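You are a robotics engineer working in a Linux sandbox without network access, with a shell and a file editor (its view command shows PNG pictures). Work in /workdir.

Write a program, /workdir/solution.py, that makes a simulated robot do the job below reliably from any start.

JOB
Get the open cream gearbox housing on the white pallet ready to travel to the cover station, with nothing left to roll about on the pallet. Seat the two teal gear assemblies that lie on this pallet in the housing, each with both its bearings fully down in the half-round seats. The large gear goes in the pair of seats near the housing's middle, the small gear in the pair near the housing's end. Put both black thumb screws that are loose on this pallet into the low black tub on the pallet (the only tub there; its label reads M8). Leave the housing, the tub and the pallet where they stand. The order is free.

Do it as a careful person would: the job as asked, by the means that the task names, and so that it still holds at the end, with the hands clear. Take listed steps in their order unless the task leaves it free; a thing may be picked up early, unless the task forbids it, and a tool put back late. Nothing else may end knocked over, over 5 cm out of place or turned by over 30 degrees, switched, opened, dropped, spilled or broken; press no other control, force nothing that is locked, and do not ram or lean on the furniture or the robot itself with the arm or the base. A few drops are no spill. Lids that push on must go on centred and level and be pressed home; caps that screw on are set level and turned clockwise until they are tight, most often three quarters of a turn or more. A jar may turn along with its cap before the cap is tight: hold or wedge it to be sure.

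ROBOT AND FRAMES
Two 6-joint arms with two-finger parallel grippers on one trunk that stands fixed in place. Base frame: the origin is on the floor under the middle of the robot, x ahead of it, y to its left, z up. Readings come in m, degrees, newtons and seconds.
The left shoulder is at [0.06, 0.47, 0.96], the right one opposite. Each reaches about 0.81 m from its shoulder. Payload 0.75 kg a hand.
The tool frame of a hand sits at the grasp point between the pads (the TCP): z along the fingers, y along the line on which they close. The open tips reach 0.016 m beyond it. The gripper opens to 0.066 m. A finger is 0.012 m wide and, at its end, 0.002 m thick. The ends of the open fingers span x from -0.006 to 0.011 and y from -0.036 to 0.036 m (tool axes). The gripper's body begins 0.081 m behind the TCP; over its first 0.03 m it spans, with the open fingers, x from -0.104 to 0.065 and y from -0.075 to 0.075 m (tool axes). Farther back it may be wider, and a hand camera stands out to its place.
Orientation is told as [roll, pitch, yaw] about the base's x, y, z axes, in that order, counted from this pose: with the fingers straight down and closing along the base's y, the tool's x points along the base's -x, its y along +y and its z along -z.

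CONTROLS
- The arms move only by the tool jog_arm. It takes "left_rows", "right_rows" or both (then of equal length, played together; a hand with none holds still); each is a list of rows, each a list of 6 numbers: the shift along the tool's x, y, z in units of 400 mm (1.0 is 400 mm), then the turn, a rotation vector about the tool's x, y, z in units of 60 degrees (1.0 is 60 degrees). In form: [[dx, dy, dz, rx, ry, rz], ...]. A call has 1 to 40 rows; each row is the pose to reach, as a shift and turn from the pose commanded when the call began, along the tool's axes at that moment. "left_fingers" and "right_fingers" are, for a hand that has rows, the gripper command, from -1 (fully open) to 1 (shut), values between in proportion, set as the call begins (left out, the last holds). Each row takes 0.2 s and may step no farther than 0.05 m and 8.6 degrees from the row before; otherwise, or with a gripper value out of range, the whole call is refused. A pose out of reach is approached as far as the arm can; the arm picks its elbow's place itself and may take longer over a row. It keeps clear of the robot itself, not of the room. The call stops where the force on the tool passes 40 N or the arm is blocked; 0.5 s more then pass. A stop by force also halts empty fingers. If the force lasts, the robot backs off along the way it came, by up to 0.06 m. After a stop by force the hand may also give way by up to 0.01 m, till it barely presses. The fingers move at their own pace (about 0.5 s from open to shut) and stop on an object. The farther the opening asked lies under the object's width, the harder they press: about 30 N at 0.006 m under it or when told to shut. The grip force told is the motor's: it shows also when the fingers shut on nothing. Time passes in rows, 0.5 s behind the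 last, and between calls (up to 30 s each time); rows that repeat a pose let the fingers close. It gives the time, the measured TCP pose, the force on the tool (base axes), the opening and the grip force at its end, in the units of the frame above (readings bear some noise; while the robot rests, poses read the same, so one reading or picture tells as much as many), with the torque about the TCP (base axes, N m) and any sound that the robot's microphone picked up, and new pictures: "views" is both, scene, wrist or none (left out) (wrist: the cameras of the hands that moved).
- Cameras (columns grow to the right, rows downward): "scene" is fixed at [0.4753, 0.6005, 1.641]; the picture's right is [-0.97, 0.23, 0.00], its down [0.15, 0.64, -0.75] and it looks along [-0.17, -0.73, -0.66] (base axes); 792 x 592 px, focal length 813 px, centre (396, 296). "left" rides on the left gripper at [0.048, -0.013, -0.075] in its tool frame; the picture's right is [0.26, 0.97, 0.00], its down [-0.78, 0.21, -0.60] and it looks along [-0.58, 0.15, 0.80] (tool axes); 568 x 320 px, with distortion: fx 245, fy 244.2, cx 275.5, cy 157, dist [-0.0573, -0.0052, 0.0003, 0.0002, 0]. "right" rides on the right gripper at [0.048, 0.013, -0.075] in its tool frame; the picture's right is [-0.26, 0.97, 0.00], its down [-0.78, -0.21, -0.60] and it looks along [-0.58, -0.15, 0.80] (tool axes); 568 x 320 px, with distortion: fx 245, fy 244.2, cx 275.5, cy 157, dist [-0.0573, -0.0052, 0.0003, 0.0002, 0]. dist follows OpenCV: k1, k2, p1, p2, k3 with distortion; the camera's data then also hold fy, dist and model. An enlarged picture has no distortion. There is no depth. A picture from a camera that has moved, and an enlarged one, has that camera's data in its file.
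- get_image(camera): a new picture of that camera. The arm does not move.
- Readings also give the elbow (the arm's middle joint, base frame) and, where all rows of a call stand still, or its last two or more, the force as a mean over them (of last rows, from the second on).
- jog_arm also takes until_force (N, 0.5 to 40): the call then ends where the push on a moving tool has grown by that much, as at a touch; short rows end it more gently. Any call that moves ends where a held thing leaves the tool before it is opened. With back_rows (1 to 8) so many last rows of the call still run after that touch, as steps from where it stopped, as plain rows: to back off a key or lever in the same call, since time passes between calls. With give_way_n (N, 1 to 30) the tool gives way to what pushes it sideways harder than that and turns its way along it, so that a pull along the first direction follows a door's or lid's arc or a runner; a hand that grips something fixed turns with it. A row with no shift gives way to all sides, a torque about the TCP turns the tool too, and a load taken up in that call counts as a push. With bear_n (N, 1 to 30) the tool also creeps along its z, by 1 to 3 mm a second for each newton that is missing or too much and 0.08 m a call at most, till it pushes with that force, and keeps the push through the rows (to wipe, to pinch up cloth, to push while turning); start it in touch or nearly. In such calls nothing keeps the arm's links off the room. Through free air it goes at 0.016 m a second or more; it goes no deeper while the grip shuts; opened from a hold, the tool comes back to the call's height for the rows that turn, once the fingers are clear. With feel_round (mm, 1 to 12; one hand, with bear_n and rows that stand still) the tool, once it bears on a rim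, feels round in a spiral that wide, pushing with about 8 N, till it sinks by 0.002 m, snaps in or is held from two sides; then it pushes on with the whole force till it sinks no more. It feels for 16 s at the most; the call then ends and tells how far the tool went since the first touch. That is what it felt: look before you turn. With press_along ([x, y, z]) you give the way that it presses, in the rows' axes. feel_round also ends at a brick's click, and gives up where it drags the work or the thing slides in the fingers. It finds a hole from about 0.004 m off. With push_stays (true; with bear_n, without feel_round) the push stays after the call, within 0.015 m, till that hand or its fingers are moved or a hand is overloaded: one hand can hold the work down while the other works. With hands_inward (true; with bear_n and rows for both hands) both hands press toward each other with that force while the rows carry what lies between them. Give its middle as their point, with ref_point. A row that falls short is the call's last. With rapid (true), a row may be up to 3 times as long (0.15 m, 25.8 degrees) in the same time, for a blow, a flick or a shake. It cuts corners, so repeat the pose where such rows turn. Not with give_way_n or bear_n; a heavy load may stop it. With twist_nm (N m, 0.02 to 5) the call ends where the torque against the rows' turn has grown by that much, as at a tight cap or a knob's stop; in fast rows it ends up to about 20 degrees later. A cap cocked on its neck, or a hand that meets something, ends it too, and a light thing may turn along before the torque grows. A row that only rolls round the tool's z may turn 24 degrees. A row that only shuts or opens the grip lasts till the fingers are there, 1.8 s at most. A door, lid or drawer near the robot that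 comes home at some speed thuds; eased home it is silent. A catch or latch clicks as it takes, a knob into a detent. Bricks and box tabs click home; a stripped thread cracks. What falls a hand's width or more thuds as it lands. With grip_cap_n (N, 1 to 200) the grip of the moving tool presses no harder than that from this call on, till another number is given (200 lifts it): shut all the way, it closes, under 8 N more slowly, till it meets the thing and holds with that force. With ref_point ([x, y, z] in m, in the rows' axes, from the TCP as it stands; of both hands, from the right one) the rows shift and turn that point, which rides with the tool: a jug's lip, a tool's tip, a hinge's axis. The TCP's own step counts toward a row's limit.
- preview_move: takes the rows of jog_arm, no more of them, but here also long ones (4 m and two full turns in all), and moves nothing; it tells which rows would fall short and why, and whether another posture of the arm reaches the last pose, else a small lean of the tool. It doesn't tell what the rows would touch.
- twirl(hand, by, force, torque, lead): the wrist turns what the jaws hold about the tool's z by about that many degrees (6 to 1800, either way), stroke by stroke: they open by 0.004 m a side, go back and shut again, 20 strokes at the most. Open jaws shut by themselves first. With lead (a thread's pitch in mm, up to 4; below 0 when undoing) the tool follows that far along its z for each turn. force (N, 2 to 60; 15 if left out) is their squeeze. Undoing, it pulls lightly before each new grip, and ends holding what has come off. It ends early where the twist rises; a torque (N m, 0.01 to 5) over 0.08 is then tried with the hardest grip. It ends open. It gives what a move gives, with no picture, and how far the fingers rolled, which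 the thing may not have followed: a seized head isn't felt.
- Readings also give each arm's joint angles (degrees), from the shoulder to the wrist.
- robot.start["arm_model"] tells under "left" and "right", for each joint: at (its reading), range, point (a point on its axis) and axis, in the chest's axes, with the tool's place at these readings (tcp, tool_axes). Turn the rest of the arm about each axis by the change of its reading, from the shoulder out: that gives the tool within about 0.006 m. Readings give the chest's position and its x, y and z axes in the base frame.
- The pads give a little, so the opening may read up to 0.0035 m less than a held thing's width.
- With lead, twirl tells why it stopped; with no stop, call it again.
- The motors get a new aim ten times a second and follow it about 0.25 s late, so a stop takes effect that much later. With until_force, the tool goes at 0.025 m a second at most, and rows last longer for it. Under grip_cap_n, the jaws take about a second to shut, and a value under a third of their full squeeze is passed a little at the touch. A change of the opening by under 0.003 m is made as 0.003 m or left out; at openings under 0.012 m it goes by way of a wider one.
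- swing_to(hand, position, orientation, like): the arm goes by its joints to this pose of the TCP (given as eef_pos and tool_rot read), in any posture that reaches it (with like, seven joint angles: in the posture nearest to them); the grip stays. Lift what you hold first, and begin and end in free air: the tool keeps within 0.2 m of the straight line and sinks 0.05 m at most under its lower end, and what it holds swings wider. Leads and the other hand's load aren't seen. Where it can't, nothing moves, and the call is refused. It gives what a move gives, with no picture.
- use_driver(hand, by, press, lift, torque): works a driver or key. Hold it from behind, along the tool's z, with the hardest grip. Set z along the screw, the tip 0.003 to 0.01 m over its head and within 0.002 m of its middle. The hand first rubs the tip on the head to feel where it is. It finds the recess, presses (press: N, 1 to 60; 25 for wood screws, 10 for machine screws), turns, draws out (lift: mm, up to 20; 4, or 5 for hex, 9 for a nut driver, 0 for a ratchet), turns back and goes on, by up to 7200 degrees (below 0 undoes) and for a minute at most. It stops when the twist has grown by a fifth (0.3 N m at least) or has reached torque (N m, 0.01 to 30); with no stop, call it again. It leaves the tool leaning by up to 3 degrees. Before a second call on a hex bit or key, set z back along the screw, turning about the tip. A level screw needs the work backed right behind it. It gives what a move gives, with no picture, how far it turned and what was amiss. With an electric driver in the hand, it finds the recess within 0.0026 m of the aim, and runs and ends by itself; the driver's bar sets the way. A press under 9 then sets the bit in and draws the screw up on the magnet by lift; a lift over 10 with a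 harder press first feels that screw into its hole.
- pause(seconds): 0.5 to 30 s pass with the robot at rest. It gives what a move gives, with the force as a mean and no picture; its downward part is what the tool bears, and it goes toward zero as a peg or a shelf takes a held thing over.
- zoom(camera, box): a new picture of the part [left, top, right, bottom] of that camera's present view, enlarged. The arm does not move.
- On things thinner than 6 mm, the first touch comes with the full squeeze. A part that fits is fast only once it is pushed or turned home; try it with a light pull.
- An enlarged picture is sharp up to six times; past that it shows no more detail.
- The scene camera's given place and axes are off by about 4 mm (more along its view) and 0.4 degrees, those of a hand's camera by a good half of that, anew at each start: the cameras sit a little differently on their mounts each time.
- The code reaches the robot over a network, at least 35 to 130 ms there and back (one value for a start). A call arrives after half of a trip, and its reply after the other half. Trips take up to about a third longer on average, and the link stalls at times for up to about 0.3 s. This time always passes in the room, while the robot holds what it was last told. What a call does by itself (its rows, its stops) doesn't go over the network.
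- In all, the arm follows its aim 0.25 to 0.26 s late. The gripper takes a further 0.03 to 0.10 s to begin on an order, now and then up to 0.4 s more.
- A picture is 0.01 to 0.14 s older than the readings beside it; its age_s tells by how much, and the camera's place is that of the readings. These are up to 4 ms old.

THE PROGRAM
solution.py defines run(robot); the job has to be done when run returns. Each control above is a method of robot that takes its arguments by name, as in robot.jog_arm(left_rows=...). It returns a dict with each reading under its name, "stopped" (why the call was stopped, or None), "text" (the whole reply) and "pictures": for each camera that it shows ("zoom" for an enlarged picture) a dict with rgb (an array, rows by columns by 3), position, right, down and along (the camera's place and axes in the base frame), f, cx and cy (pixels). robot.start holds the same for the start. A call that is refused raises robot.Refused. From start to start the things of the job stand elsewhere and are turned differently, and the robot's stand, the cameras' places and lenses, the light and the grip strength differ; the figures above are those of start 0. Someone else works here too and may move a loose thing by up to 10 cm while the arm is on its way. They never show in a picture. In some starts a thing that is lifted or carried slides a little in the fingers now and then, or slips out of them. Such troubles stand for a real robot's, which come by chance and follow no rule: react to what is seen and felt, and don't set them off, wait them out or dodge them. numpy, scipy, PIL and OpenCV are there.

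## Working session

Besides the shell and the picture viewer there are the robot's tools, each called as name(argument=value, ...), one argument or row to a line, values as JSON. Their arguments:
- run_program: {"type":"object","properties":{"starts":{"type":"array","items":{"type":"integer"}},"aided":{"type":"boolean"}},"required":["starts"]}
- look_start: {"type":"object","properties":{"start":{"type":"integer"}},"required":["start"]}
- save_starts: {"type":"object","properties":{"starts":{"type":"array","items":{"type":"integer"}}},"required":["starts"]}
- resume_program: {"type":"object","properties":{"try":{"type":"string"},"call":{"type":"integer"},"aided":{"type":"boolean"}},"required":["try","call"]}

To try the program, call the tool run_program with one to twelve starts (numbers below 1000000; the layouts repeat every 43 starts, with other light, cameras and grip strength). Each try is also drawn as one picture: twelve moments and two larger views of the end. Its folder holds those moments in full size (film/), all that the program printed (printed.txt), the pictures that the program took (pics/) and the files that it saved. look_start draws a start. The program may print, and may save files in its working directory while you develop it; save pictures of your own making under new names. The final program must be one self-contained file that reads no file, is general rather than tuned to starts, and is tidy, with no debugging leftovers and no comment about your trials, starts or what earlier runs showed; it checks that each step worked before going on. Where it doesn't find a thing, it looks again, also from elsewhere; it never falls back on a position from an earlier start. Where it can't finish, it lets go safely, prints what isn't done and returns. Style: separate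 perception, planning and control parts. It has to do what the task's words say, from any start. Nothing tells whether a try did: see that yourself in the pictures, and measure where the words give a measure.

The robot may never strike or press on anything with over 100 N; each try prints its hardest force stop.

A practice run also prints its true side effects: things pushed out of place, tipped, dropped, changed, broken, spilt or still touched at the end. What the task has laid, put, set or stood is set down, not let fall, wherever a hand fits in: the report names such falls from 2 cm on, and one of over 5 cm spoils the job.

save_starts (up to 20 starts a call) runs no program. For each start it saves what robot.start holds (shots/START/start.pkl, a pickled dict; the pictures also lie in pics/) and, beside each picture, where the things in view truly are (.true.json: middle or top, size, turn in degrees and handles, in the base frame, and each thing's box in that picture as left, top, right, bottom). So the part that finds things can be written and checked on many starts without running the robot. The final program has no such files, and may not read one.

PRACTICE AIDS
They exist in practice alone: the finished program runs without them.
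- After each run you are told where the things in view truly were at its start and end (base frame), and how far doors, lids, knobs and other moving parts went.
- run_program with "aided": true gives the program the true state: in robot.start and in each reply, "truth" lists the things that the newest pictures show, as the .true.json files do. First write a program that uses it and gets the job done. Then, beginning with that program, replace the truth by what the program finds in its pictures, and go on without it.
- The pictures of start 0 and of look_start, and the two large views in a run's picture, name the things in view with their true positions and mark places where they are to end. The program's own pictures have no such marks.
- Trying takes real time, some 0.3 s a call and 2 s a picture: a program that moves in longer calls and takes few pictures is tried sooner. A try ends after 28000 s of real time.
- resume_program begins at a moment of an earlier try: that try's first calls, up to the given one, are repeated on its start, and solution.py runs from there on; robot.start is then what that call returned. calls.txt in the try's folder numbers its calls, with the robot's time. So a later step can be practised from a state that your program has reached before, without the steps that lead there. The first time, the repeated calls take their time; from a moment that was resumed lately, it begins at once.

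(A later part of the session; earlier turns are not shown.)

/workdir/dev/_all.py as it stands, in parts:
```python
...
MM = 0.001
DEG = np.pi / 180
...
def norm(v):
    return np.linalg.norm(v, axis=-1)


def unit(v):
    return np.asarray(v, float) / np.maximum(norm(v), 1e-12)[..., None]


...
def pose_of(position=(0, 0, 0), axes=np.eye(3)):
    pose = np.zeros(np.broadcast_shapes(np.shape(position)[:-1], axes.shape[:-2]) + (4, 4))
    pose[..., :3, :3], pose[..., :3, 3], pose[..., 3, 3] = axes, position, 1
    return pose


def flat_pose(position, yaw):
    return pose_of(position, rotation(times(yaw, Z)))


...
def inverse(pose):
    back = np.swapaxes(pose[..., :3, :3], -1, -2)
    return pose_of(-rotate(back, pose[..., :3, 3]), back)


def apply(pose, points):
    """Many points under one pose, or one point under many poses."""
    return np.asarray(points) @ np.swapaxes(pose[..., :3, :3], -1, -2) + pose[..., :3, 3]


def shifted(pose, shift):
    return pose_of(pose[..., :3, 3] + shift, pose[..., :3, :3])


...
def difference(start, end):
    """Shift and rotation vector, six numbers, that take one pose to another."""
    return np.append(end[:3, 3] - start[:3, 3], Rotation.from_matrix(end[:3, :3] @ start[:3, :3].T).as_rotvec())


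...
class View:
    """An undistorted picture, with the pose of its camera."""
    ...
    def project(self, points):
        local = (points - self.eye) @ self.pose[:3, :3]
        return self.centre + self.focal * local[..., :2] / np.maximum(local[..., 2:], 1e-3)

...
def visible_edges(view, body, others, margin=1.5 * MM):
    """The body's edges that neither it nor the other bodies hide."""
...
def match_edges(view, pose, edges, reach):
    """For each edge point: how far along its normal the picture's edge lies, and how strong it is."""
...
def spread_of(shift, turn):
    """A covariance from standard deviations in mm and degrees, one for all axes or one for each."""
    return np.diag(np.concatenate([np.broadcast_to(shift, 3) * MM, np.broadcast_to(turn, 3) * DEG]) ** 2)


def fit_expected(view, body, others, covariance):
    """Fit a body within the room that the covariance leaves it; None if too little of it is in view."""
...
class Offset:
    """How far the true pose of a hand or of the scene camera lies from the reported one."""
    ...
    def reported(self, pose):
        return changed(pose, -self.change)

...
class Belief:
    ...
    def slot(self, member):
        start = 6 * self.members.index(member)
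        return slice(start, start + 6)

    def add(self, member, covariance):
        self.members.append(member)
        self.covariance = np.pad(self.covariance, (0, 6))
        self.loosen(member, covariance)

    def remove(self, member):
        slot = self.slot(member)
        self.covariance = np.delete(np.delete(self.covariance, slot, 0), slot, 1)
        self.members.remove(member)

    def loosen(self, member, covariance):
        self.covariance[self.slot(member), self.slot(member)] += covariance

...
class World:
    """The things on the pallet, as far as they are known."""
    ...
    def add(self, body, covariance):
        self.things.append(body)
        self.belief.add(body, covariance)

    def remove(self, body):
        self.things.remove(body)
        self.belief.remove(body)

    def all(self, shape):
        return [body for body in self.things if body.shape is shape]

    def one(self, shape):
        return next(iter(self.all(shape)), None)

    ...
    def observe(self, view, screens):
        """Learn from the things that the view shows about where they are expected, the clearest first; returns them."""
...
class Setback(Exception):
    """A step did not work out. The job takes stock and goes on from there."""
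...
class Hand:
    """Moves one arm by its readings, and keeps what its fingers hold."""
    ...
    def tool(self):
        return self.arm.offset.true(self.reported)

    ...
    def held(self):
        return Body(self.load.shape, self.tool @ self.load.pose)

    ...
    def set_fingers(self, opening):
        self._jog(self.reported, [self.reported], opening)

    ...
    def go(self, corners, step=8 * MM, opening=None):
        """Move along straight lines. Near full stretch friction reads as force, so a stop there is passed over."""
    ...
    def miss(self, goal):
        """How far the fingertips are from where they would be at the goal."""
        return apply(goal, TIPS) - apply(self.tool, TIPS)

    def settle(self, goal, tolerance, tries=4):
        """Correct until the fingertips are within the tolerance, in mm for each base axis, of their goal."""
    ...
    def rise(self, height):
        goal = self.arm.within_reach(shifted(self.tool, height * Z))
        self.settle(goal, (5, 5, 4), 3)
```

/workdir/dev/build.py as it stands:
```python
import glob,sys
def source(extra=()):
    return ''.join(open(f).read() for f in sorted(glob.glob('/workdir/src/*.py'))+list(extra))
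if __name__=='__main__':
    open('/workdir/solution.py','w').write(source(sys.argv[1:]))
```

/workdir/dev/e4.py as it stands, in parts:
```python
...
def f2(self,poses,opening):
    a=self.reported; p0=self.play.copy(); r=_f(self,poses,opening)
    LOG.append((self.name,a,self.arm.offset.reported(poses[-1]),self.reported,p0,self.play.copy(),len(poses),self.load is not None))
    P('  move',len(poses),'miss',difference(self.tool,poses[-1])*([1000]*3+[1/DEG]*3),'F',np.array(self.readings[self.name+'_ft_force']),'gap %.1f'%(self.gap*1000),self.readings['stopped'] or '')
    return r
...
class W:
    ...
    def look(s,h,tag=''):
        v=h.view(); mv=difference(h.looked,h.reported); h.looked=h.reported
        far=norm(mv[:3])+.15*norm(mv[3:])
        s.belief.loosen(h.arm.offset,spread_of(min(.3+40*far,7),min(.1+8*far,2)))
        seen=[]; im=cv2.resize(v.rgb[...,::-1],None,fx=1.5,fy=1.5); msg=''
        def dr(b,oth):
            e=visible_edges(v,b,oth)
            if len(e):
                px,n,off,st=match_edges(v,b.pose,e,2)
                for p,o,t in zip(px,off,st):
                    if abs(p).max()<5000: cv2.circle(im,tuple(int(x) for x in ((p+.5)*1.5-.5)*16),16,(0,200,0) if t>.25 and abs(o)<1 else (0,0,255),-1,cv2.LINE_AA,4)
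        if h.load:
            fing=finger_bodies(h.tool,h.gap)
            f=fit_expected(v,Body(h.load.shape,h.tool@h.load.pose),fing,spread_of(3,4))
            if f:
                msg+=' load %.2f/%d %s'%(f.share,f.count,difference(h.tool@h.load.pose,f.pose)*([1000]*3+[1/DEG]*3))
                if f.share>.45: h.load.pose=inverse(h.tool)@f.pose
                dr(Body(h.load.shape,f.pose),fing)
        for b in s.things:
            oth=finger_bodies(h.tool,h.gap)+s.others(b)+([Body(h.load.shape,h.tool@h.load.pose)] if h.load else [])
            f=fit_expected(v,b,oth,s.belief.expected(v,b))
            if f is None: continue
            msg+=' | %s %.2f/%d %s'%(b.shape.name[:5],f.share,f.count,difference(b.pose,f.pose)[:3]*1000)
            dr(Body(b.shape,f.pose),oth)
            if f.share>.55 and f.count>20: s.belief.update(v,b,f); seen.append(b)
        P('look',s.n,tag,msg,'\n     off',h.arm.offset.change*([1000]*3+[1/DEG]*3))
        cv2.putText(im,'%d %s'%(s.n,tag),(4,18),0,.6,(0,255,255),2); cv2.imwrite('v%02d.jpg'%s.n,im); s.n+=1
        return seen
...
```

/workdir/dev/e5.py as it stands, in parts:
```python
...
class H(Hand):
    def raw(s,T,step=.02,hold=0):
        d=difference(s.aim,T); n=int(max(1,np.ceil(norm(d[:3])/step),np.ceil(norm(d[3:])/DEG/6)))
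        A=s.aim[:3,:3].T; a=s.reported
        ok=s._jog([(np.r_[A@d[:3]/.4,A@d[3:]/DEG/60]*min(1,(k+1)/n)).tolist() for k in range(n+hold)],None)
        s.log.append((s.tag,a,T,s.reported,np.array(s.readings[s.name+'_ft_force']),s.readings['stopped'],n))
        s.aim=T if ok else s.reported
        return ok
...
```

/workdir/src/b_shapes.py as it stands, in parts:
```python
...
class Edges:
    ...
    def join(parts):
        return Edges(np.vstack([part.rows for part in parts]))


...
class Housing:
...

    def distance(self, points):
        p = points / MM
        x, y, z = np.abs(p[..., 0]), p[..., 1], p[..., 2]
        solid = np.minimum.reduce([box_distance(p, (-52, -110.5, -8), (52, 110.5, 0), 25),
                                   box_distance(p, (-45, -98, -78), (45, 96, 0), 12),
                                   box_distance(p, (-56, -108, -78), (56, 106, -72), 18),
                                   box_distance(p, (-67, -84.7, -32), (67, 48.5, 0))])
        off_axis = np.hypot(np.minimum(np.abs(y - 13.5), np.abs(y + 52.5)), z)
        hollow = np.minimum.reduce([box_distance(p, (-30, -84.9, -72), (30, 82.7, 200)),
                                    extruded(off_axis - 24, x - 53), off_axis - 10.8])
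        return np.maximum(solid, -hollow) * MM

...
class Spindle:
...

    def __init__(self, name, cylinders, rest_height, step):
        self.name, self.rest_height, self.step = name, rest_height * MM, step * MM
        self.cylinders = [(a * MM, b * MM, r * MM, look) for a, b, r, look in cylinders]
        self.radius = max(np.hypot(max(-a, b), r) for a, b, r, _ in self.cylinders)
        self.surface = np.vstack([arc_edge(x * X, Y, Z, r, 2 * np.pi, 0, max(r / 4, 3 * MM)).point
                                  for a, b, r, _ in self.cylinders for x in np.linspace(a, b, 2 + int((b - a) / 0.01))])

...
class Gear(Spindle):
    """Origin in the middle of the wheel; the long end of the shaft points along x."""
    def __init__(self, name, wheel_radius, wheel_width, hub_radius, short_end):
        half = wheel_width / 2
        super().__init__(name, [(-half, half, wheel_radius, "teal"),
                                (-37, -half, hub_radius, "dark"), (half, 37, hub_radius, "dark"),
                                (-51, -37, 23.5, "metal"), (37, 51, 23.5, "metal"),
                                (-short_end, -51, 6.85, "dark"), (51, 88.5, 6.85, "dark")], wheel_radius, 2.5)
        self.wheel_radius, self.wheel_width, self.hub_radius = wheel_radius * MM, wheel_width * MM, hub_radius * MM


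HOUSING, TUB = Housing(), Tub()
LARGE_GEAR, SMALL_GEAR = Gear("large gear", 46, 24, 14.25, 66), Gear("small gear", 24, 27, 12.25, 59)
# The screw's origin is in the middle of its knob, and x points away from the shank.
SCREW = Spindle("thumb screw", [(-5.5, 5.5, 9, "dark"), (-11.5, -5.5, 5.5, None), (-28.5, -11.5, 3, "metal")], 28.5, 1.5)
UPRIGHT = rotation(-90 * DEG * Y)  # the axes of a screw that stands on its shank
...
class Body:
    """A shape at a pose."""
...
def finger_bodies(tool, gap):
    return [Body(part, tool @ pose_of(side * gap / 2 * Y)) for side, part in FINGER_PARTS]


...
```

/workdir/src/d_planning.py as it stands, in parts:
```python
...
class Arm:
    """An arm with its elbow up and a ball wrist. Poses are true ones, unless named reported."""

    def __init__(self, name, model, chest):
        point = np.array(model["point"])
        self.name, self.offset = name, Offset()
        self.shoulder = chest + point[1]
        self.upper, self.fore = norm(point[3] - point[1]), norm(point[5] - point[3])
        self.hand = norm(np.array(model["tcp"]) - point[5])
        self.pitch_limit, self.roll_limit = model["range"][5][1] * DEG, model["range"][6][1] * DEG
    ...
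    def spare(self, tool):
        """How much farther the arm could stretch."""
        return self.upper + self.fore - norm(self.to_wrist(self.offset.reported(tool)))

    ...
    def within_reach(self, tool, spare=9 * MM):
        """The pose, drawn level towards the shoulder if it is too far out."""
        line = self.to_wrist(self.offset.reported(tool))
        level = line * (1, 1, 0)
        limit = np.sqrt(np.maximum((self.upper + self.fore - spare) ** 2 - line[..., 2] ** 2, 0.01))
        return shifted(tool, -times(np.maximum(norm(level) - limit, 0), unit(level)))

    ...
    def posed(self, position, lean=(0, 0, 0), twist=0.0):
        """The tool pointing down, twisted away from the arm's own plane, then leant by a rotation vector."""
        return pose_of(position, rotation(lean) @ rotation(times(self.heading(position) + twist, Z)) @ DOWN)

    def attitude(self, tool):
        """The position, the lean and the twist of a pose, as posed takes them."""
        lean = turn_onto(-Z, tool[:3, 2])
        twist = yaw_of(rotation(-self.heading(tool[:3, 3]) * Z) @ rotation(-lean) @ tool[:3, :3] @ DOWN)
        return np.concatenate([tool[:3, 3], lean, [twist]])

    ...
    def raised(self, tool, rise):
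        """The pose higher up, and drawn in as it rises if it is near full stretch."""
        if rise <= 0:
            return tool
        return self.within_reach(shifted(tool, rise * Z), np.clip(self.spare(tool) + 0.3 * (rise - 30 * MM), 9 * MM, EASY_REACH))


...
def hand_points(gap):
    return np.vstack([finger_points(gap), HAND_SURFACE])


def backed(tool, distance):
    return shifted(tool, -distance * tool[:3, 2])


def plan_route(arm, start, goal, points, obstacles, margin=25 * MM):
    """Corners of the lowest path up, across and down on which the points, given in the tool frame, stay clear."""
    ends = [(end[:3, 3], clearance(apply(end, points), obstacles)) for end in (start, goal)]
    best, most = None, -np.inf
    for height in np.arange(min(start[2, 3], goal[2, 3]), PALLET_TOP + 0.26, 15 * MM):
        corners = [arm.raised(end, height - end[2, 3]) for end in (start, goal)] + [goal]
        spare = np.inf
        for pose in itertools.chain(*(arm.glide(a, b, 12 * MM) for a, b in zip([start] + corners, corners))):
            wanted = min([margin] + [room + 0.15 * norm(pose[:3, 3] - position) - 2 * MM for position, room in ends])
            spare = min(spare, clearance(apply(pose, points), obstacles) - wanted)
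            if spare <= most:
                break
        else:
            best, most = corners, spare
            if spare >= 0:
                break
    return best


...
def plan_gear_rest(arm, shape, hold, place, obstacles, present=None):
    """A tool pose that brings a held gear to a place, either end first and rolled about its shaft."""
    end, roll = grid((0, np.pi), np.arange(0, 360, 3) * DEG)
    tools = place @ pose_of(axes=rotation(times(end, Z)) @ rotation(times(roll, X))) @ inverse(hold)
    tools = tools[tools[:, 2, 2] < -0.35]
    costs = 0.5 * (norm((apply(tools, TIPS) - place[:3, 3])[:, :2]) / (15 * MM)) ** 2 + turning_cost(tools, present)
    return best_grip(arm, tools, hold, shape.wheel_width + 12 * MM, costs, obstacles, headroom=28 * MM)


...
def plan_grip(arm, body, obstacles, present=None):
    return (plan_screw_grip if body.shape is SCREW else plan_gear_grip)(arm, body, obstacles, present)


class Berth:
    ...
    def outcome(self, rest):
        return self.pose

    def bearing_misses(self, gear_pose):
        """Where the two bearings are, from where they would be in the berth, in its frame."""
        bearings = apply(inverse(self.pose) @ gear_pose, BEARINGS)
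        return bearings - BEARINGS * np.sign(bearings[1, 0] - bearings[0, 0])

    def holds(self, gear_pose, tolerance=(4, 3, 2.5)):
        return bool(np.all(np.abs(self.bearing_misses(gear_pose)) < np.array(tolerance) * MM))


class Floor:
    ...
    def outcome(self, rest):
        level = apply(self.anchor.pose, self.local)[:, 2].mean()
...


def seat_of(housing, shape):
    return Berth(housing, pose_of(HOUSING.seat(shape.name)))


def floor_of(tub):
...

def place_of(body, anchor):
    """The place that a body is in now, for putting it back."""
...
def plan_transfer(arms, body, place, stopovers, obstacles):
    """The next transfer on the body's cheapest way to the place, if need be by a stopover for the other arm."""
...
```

```bash
cd /workdir && cat > src/f_job.py <<'E'


# ======================================================================================
# The job
# ======================================================================================

class Job:
    """Takes stock of the pallet, moves one thing, and so on until nothing is left to do."""
    MOST_STEPS = 14

    def __init__(self, robot):
        self.robot, self.world = robot, World()
        self.hands = [Hand(robot, name) for name in ("left", "right")]
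        self.last_look = {hand: hand.reported for hand in self.hands}
        self.scene_offset = Offset()
        self.world.belief.add(self.scene_offset, spread_of(5, 0.5))
        for hand in self.hands:
            self.world.belief.add(hand.arm.offset, spread_of(8, 2.5))

    # ---- Looking

    def look(self, hand):
        """Look through the hand's camera; returns the things seen, with the hand's load if it shows."""
        view = hand.view()
        moved = difference(self.last_look[hand], hand.reported)
        far, self.last_look[hand] = norm(moved[:3]) + 0.15 * norm(moved[3:]), hand.reported
        self.world.belief.loosen(hand.arm.offset, spread_of(min(0.3 + 40 * far, 7), min(0.1 + 8 * far, 2.5)))
        screens, seen = finger_bodies(hand.tool, hand.gap), []
        if hand.load:
            for spread in (spread_of(3, 4), spread_of(10, 12))[:1 if hand.load.shape is SCREW else 2]:
                fit = fit_expected(view, hand.held, screens, spread)
                if convincing(fit, hand.held, spread):
                    hand.load.pose = inverse(hand.tool) @ fit.pose
                    seen.append(hand.load)
                    break
            screens.append(hand.held)
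        return seen + self.world.observe(view, screens)

    # ---- Moving

    def travel(self, hand, goal, opening=None):
        points = hand_points(opening or hand.gap)
        if hand.load:
            points = np.vstack([points, apply(hand.load.pose, hand.load.shape.surface)])
        corners = plan_route(hand.arm, hand.tool, hand.arm.within_reach(goal), points, self.world.things)
        hand.go(corners, 22 * MM if norm(hand.miss(goal)) > 70 * MM else 9 * MM, opening)

    def park(self, hand):
        goal = hand.arm.posed(hand.arm.shoulder + [0.16, np.sign(hand.arm.shoulder[1]) * 0.12, 0.17])
        if norm(hand.miss(goal)) > 30 * MM:
            self.travel(hand, goal)

    # ---- Taking and putting

    def take(self, hand, body):
        def plan(present):
            grip = plan_grip(hand.arm, body, self.world.others(body), present)
            if grip is None:
                raise Setback(f"there is no room to take the {body.shape.name}")
            return grip

        def sight():
            if body not in self.look(hand):
                self.world.remove(body)
                raise Setback(f"the {body.shape.name} is not where it was")

        grip = plan(None)
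        for back in (75 * MM, 35 * MM):
            self.travel(hand, backed(grip.tool, back), grip.opening)
            sight()
            grip = plan(hand.tool)
        if norm(hand.miss(backed(grip.tool, 35 * MM))) > 14 * MM:
            self.travel(hand, backed(grip.tool, 35 * MM), grip.opening)
        hand.go([backed(grip.tool, 7 * MM)], opening=grip.opening)
        hand.settle(grip.tool, (2, 2, 2), 3)
        relative = inverse(body.pose) @ grip.tool
        sight()
        hand.settle(body.pose @ relative, (2.5, 2.5, 2.5), 2)
        hand.set_fingers(0)
        if not -4.5 * MM < hand.gap - body.shape.grip_width < 1.5 * MM:
            self.let_go(hand, grip.opening)
            raise Setback(f"the fingers did not shut squarely on the {body.shape.name}")
        self.world.remove(body)
        hand.load = Body(body.shape, inverse(hand.tool) @ body.pose @ relative @ grip.hold)
        self.look(hand)
        hand.rise(28 * MM)
        self.look(hand)

    def let_go(self, hand, opening):
        hand.load = None
        hand.set_fingers(opening)
        hand.rise(14 * MM)

    def plan_rest(self, hand, place, present=None):
        rest = place.plan(hand.arm, hand.load.shape, hand.load.pose, self.world.things, present)
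        if rest is None:
            raise Setback(f"there is no room to set the {hand.load.shape.name} down")
        return rest

    def put_gear(self, hand, berth):
        rest = self.plan_rest(hand, berth)
        self.travel(hand, shifted(rest.tool, (hand.load.shape.wheel_radius + 25 * MM) * Z))
        self.look(hand)
        for _ in range(4):
            rest = self.plan_rest(hand, berth, hand.tool)
            hand.go([hand.arm.within_reach(shifted(rest.tool, 38 * MM * Z))])
            seen = self.look(hand)
            if hand.load not in seen or berth.anchor not in seen:
                continue
            rest = self.plan_rest(hand, berth, hand.tool)
            for height, tries in ((28, 4), (19, 3), (10, 3), (0, 1)):
                hand.settle(shifted(rest.tool, height * MM * Z), (0.9, 1.6, 3), tries)
                if hand.miss(rest.tool)[2] < -(height + 7) * MM:
                    break
            else:
                hand.go([shifted(rest.tool, -3 * MM * Z)])
            self.look(hand)
            if berth.holds(hand.held.pose, (4, 4, 4)):
                break
            hand.rise(38 * MM + hand.miss(rest.tool)[2])
        else:
            raise Setback(f"the {hand.load.shape.name} would not go down")
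        gear = hand.held
        self.world.add(gear, spread_of(2, 2))
        self.let_go(hand, rest.opening)
        self.travel(hand, backed(hand.tool, 45 * MM))
        self.look(hand)

    def put_screw(self, hand, floor):
        rest = self.plan_rest(hand, floor)
        self.travel(hand, viewpoint(rest.tool))
        if floor.anchor not in self.look(hand):
            raise Setback(f"the {floor.anchor.shape.name} is not where it was")
        rest = self.plan_rest(hand, floor, hand.tool)
        self.travel(hand, hand.arm.raised(rest.tool, 35 * MM))
        self.look(hand)
        rest = self.plan_rest(hand, floor, hand.tool)
        hand.go([hand.arm.raised(rest.tool, 14 * MM)])
        hand.settle(hand.arm.raised(rest.tool, 7 * MM), (3, 3, 5), 2)
        hand.settle(rest.tool, (3, 3, 2.5), 2)
        self.world.add(Body(SCREW, floor.outcome(rest)), spread_of(10, 60))
        self.let_go(hand, rest.opening)
        self.travel(hand, viewpoint(rest.tool))
        self.look(hand)

    def put(self, hand, place):
        (self.put_screw if hand.load.shape is SCREW else self.put_gear)(hand, place)

    def carry_out(self, transfer):
        hand = next(hand for hand in self.hands if hand.arm is transfer.arm)
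        try:
            self.take(hand, transfer.body)
            self.put(hand, transfer.place)
        except Setback as setback:
            print(f"Setback: {setback}.")
            if hand.load:
                self.put(hand, place_of(transfer.body, self.world.one(HOUSING)))

    # ---- What is left to do

    def loose_screws(self):
        tub = self.world.one(TUB)
        return [screw for screw in self.world.all(SCREW) if not TUB.contains(apply(inverse(tub.pose), screw.position))]

    def loose_gears(self):
        housing = self.world.one(HOUSING)
        return [gear for shape in GEARS for gear in self.world.all(shape) if not seat_of(housing, shape).holds(gear.pose)]

    def next_transfer(self):
        """Screws come first, while one that falls into the housing can still be fetched out."""
        arms, world = [hand.arm for hand in self.hands], self.world
        housing = world.one(HOUSING)
        transfers = [plan_transfer(arms, screw, floor_of(world.one(TUB)), [], world.others(screw)) for screw in self.loose_screws()]
        if not any(np.isfinite(transfer.cost) for transfer in transfers):
            transfers = plan_seating(arms, housing, self.loose_gears(), world.things)
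        return min((transfer for transfer in transfers if np.isfinite(transfer.cost)), key=lambda transfer: transfer.cost, default=None)

    def work(self):
        for _ in range(self.MOST_STEPS):
            try:
                self.take_stock()
                transfer = self.next_transfer()
                if transfer is None:
                    return
                self.carry_out(transfer)
            except Setback as setback:
                print(f"Setback: {setback}.")


def run(robot):
    Job(robot).work()
E
python - <<'E'
p='/workdir/src/d_planning.py'; s=open(p).read()
s+='''

def plan_seating(arms, housing, gears, things):
    """The next transfer for each loose gear; its cost counts what seating the other one after it will take."""
    transfers = []
    for gear in gears:
        seat, others = seat_of(housing, gear.shape), [body for body in things if body is not gear]
        stopovers = [seat_of(housing, LARGE_GEAR)] if gear.shape is SMALL_GEAR else []
        stopovers = [stopover for stopover in stopovers if not any(stopover.holds(body.pose, (9, 9, 30)) for body in things)]
        transfers.append(plan_transfer(arms, gear, seat, stopovers, others))
        for later in gears:
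            if later is not gear:
                obstacles = [body for body in others if body is not later] + [Body(gear.shape, seat.pose)]
                transfers[-1].cost += min(plan_transfer(arms, later, seat_of(housing, later.shape), [], obstacles).cost, 200)
    return transfers
'''
s=s.replace('''def plan_route(''','''def viewpoint(tool):
    """A pose above the given one from which the camera sees that place past the fingertips."""
    return shifted(tool, 65 * MM * Z - 45 * MM * unit(tool[:3, 0] * (1, 1, 0)))


def plan_route(''')
open(p,'w').write(s)
p='/workdir/src/b_shapes.py'; s=open(p).read()
s=s.replace('''    def __init__(self, name, cylinders, rest_height, step):
        self.name, self.rest_height, self.step = name, rest_height * MM, step * MM
''','''    def __init__(self, name, cylinders, rest_height, grip_width, step):
        self.name, self.rest_height, self.grip_width, self.step = name, rest_height * MM, grip_width * MM, step * MM
''')
s=s.replace('''(51, 88.5, 6.85, "dark")], wheel_radius, 2.5)
        self.wheel_radius, self.wheel_width, self.hub_radius = wheel_radius * MM, wheel_width * MM, hub_radius * MM''','''(51, 88.5, 6.85, "dark")], wheel_radius, wheel_width, 2.5)
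        self.wheel_radius, self.hub_radius = wheel_radius * MM, hub_radius * MM''')
s=s.replace('''LARGE_GEAR, SMALL_GEAR = Gear(''','''GEARS = LARGE_GEAR, SMALL_GEAR = Gear(''')
s=s.replace('''"metal")], 28.5, 1.5)''','''"metal")], 28.5, 18, 1.5)''')
s=s.replace('''    def distance(self, points):
        inner = self.half - 2.5 * MM''','''    def contains(self, point):
        return bool(np.all(np.abs(point[:2]) < self.half) and point[2] < self.height)

    def distance(self, points):
        inner = self.half - 2.5 * MM''')
open(p,'w').write(s)
p='/workdir/src/d_planning.py'; s=open(p).read()
s=s.replace('shape.wheel_width + 12 * MM','shape.grip_width + 12 * MM')
open(p,'w').write(s)
E
cat > dev/log.py <<'E'


# ---------------- dev logging
import pickle, time
np.set_printoptions(precision=1,suppress=True,linewidth=200)
S6=np.array([1000]*3+[1/DEG]*3); REC=[]; MOVES=[]; ST={'n':0,'truth':{},'t':0,'calls':0,'pic':0}
def P(*a):
    with open('log.txt','a') as f: print(*a,file=f)
_print=print
def print(*a,**k):
    _print(*a,**k)
    if 'file' not in k: P('!!',*a)
def _wrap(cls,name,after=None,before=None):
    f=getattr(cls,name)
    def g(self,*a,**k):
        b=before(self,*a,**k) if before else None
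        r=f(self,*a,**k)
        if after: after(self,r,b,*a,**k)
        return r
    setattr(cls,name,g)
def _rd(self,r,b,reply):
    ST['t']=reply['time_s']; ST['reply']=reply; ST['calls']+=1
    if reply.get('stopped'): P('  STOP',reply['stopped'][:110],'spare %.0f'%(1000*self.arm.spare(self.tool)) if hasattr(self,'reported') else '')
_wrap(Hand,'_read',_rd)
def _mv(self,r,b,poses,opening):
    MOVES.append((self.name,b[0],self.arm.offset.reported(poses[-1]),self.reported,b[1],self.friction.lag.copy(),self.friction.needed.copy(),len(poses),self.load and self.load.shape.name))
    P('  mv%3d'%len(poses),'miss',-self.miss(poses[-1])*1000,'%.1fdeg'%(norm(difference(self.tool,poses[-1])[3:])/DEG),'|F|%2.0f'%norm(np.array(ST['reply'][self.name+'_ft_force'])),'sp%.0f'%(1000*self.arm.spare(self.tool)),'gap %.1f'%(self.gap*1000))
_wrap(Hand,'_follow',_mv,lambda self,*a:(self.reported,self.friction.lag.copy()))
def _vw(self,r,b): ST['view']=r; ST['fits']=[]
_wrap(Hand,'view',_vw)
_conv=convincing
def convincing(fit,body,cov):
    r=_conv(fit,body,cov)
    if fit is not None and 'fits' in ST: ST['fits'].append((body,fit,r,difference(body.pose,fit.pose)))
    return r
def annotate(v,bodies,screens,text,scale=1.5):
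    im=cv2.resize(v.rgb[...,::-1],None,fx=scale,fy=scale)
    for b in bodies:
        e=visible_edges(v,b,screens+[o for o in bodies if o is not b])
        if len(e):
            px,n,off,st=match_edges(v,b.pose,e,2)
            for p,o,t in zip(px,off,st):
                if abs(p).max()<5000: cv2.circle(im,tuple(int(x) for x in ((p+.5)*scale-.5)*16),16,(0,200,0) if t>.25 and abs(o)<1 else (0,0,255),-1,cv2.LINE_AA,4)
    cv2.putText(im,'%d %s'%(ST['n'],text),(4,18),0,.6,(0,255,255),2); cv2.imwrite('v%02d.jpg'%ST['n'],im); ST['n']+=1
def _lk(self,seen,b,hand,*a,**k):
    v=ST['view']; last={}
    for body,fit,ok,d in ST['fits']:
        key=body if body in self.world.things else 'load'; last[key]=(body,fit,ok,d)
    msg=' | '.join('%s%s%s %.2f/%d %s'%('' if ok else '-','*'*(key=='load'),body.shape.name[:5],fit.share,fit.count,d[:3]*1000) for key,(body,fit,ok,d) in last.items())
    P('look',ST['n'],'t%.0f'%ST['t'],msg,' off',hand.arm.offset.change*S6,'%.1fs'%(time.process_time()-b))
    REC.append(dict(n=ST['n'],hand=hand.name,reported=hand.reported,gap=hand.gap,offset=hand.arm.offset.change.copy(),cov=self.world.belief.covariance[self.world.belief.slot(hand.arm.offset)][:,self.world.belief.slot(hand.arm.offset)],
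        load=hand.load and (hand.load.shape.name,hand.load.pose),things=[(t.shape.name,t.pose,t in seen) for t in self.world.things],cam=v.pose,rgb=cv2.imencode('.png',v.rgb)[1],focal=v.focal,centre=v.centre))
    annotate(v,self.world.things+([hand.held] if hand.load else []),finger_bodies(hand.tool,hand.gap),ST.get('step',''))
_wrap(Job,'look',_lk,lambda *a,**k:time.process_time())
def _step(name):
    def f(self,hand,what,*a):
        ST['step']=name+' '+(hand.load or what).shape.name; P('==',ST['step'],hand.name,'t%.0f'%ST['t'])
    _wrap(Job,name,None,f)
for _n in('take','put_gear','put_screw'): _step(_n)
def _pr(self,g,b,hand,place,*a):
    P('  rest %.1f'%g.cost,hand.arm.attitude(g.tool)[3:]/DEG,(g.tool@g.hold)[:3,3]*1000,'sp%.0f'%(1000*hand.arm.spare(g.tool)),place.bearing_misses(hand.held.pose).ravel()*1000 if isinstance(place,Berth) else '')
_wrap(Job,'plan_rest',_pr)
def _hl(self,r,b,pose,tolerance=None):
    m=self.bearing_misses(pose)
    if abs(m).max()<.04 and tolerance!=(9,9,30): P('  bearings',m.ravel()*1000,r)
_wrap(Berth,'holds',_hl)
_run=run
def run(robot):
    try: _run(robot)
    finally:
        pickle.dump((REC,MOVES),open('rec.pkl','wb')); P('end t%.0f calls %d cpu %.0f'%(ST['t'],ST['calls'],time.process_time()))
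E
cat > dev/aid.py <<'E'


# ---------------- aided survey
def _bodies(things):
    B=[]
    for t in things:
        n=t['name']
        if 'centre' not in t or t['centre'][1]<-.4 or 'yaw' not in t: continue
        c=np.array(t['centre']); y=t['yaw']*DEG
        if n=='gearbox housing': B.append(Body(HOUSING,flat_pose(c+[0,0,.039],y+np.pi)))
        if n=='large gear assembly': B.append(Body(LARGE_GEAR,flat_pose(c,y)))
        if n=='small gear assembly': B.append(Body(SMALL_GEAR,flat_pose(c,y+np.pi)))
        if n=='parts tub': B.append(Body(TUB,flat_pose(c-[0,0,.026],y)))
        if n=='thumb screw':
            B.append(Body(SCREW,pose_of(c+[0,0,.0115],UPRIGHT)))
            if t['tilt']>30: P('truth',t)
    return B
def take_stock(self):
    for h in self.hands[::-1]: self.park(h)
    v=View(self.robot.start['pictures']['scene'])
    px=v.project(np.array([[x,y,z] for x in(.25,.8) for y in(-.25,.38) for z in(.92,1.0)]))
    lo=np.maximum(px.min(0),0); hi=np.minimum(px.max(0),[792,592])
    r=self.robot.zoom(camera='scene',box=[int(x) for x in(*lo,*hi)])
    T=_bodies(self.robot.get_image(camera='scene')['truth'])
    first=not self.world.things
    if first: T+=[b for b in _bodies(self.robot.start['truth']) if all(norm(b.position-t.position)>.001 for t in T)]
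    for b in T:
        known=self.world.all(b.shape)
        if len(known)<(2 if b.shape is SCREW else 1) and all(norm(k.position-b.position)>.035 for k in known):
            self.world.add(b,spread_of((1,1,.5) if b.shape is HOUSING else (3,3,.5),(.3,.3,1.5)))
        elif known: P('truth-belief',b.shape.name,(b.position-min(known,key=lambda k:norm(k.position-b.position)).position)*1000)
Job.take_stock=take_stock
E
python dev/build.py dev/log.py dev/aid.py && python -c "import solution"
```

```text
(no output)
```

run_program(
  starts=[4],
  aided=true,
)

```text
start 4: the program ran to its end; ended at 277 s after 194 calls; force stops 0; side effects: gearset small on the floor; gearset small was dropped, not set down; picture: runs/010_start4/film.png
truly, at the start (base frame, m): small gear assembly middle [0.423, 0.128, 0.944], turned 180.0 degrees; near housing's input seat top [0.395, -0.093, 0.974], turned 180.0 degrees; large gear assembly middle [0.573, 0.103, 0.966], turned 180.0 degrees; near housing's output seat top [0.395, -0.027, 0.974], turned 180.0 degrees; thumb screw middle [0.301, 0.019, 0.937], turned 160.0 degrees; parts tub middle [0.56, -0.101, 0.946], turned -4.0 degrees; thumb screw middle [0.292, -0.119, 0.937], turned -91.0 degrees; gearbox housing middle [0.395, -0.04, 0.959], turned 180.0 degrees; input shaft middle [0.427, 0.128, 0.944], turned to -0.0 degrees (shut 0.0, open 360.0); track roller middle [0.31, 0.154, 0.88], turned to 0.0 degrees (shut 0.0, open 360.0); track roller middle [0.31, -0.164, 0.88], turned to 0.0 degrees (shut 0.0, open 360.0); track roller middle [0.31, 0.2, 0.88], turned to 0.0 degrees (shut 0.0, open 360.0); track roller middle [0.31, -0.21, 0.88], turned to 0.0 degrees (shut 0.0, open 360.0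); track roller middle [0.31, 0.245, 0.88], turned to 0.0 degrees (shut 0.0, open 360.0); track roller middle [0.31, -0.255, 0.88], turned to 0.0 degrees (shut 0.0, open 360.0); workpiece pallet middle [0.473, -0.007, 0.907], turned 180.0 degrees
truly, at the end (base frame, m): small gear assembly middle [0.207, 0.597, 0.024], turned 55.0 degrees; near housing's input seat top [0.396, -0.093, 0.974], turned -180.0 degrees; large gear assembly middle [0.398, -0.027, 0.998], turned -180.0 degrees; thumb screw middle [0.583, -0.102, 0.931], turned 165.0 degrees; parts tub middle [0.56, -0.1, 0.946], turned -4.0 degrees; thumb screw middle [0.546, -0.125, 0.941], turned -7.0 degrees; gearbox cover middle [0.414, -0.718, 1.029], turned -180.0 degrees; track roller middle [0.31, -0.574, 0.88], turned to -0.0 degrees (shut 0.0, open 360.0); track roller middle [0.31, -0.528, 0.88], turned to 0.0 degrees (shut 0.0, open 360.0); gearbox housing middle [0.414, -0.718, 0.959], turned 180.0 degrees; track roller middle [0.31, -0.483, 0.88], turned to 0.0 degrees (shut 0.0, open 360.0); track roller middle [0.31, -0.437, 0.88], turned to 0.0 degrees (shut 0.0, open 360.0); track roller middle [0.31, -0.392, 0.88], turned to 0.0 degrees (shut 0.0, open 360.0); workpiece pallet middle [0.473, -0.728, 0.907], turned 180.0 degrees; track roller middle [0.31, -0.346, 0.88], turned to 0.0 degrees (shut 0.0, open 360.0); track roller middle [0.31, -0.301, 0.88], turned to 0.0 degrees (shut 0.0, open 360.0)
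truly, parts that move: input shaft turns from 0 (shut) to 360 (open) degrees: -0 at the start, -0 to 12.5 on the way, 9.7 at the end; track roller turns from 0 (shut) to 360 (open) degrees: 0 at the start, 0 to 6.4 on the way, 2.5 at the end; track roller turns from 0 (shut) to 360 (open) degrees: 0 at the start, 0 to 0 on the way, 0 at the end; track roller turns from 0 (shut) to 360 (open) degrees: 0 at the start, 0 to 0 on the way, 0 at the end; track roller turns from 0 (shut) to 360 (open) degrees: 0 at the start, 0 to 0 on the way, 0 at the end; track roller turns from 0 (shut) to 360 (open) degrees: 0 at the start, 0 to 0 on the way, 0 at the end; track roller turns from 0 (shut) to 360 (open) degrees: 0 at the start, 0 to 0 on the way, 0 at the end; track roller turns from 0 (shut) to 360 (open) degrees: -0 at the start, -0 to -0 on the way, -0 at the end
Setback: the small gear would not go down.
Setback: the small gear would not go down.
Setback: the small gear is not where it was.
Setback: the small gear would not go down.
Setback: the large gear is not where it was.
Setback: the small gear would not go down.
```

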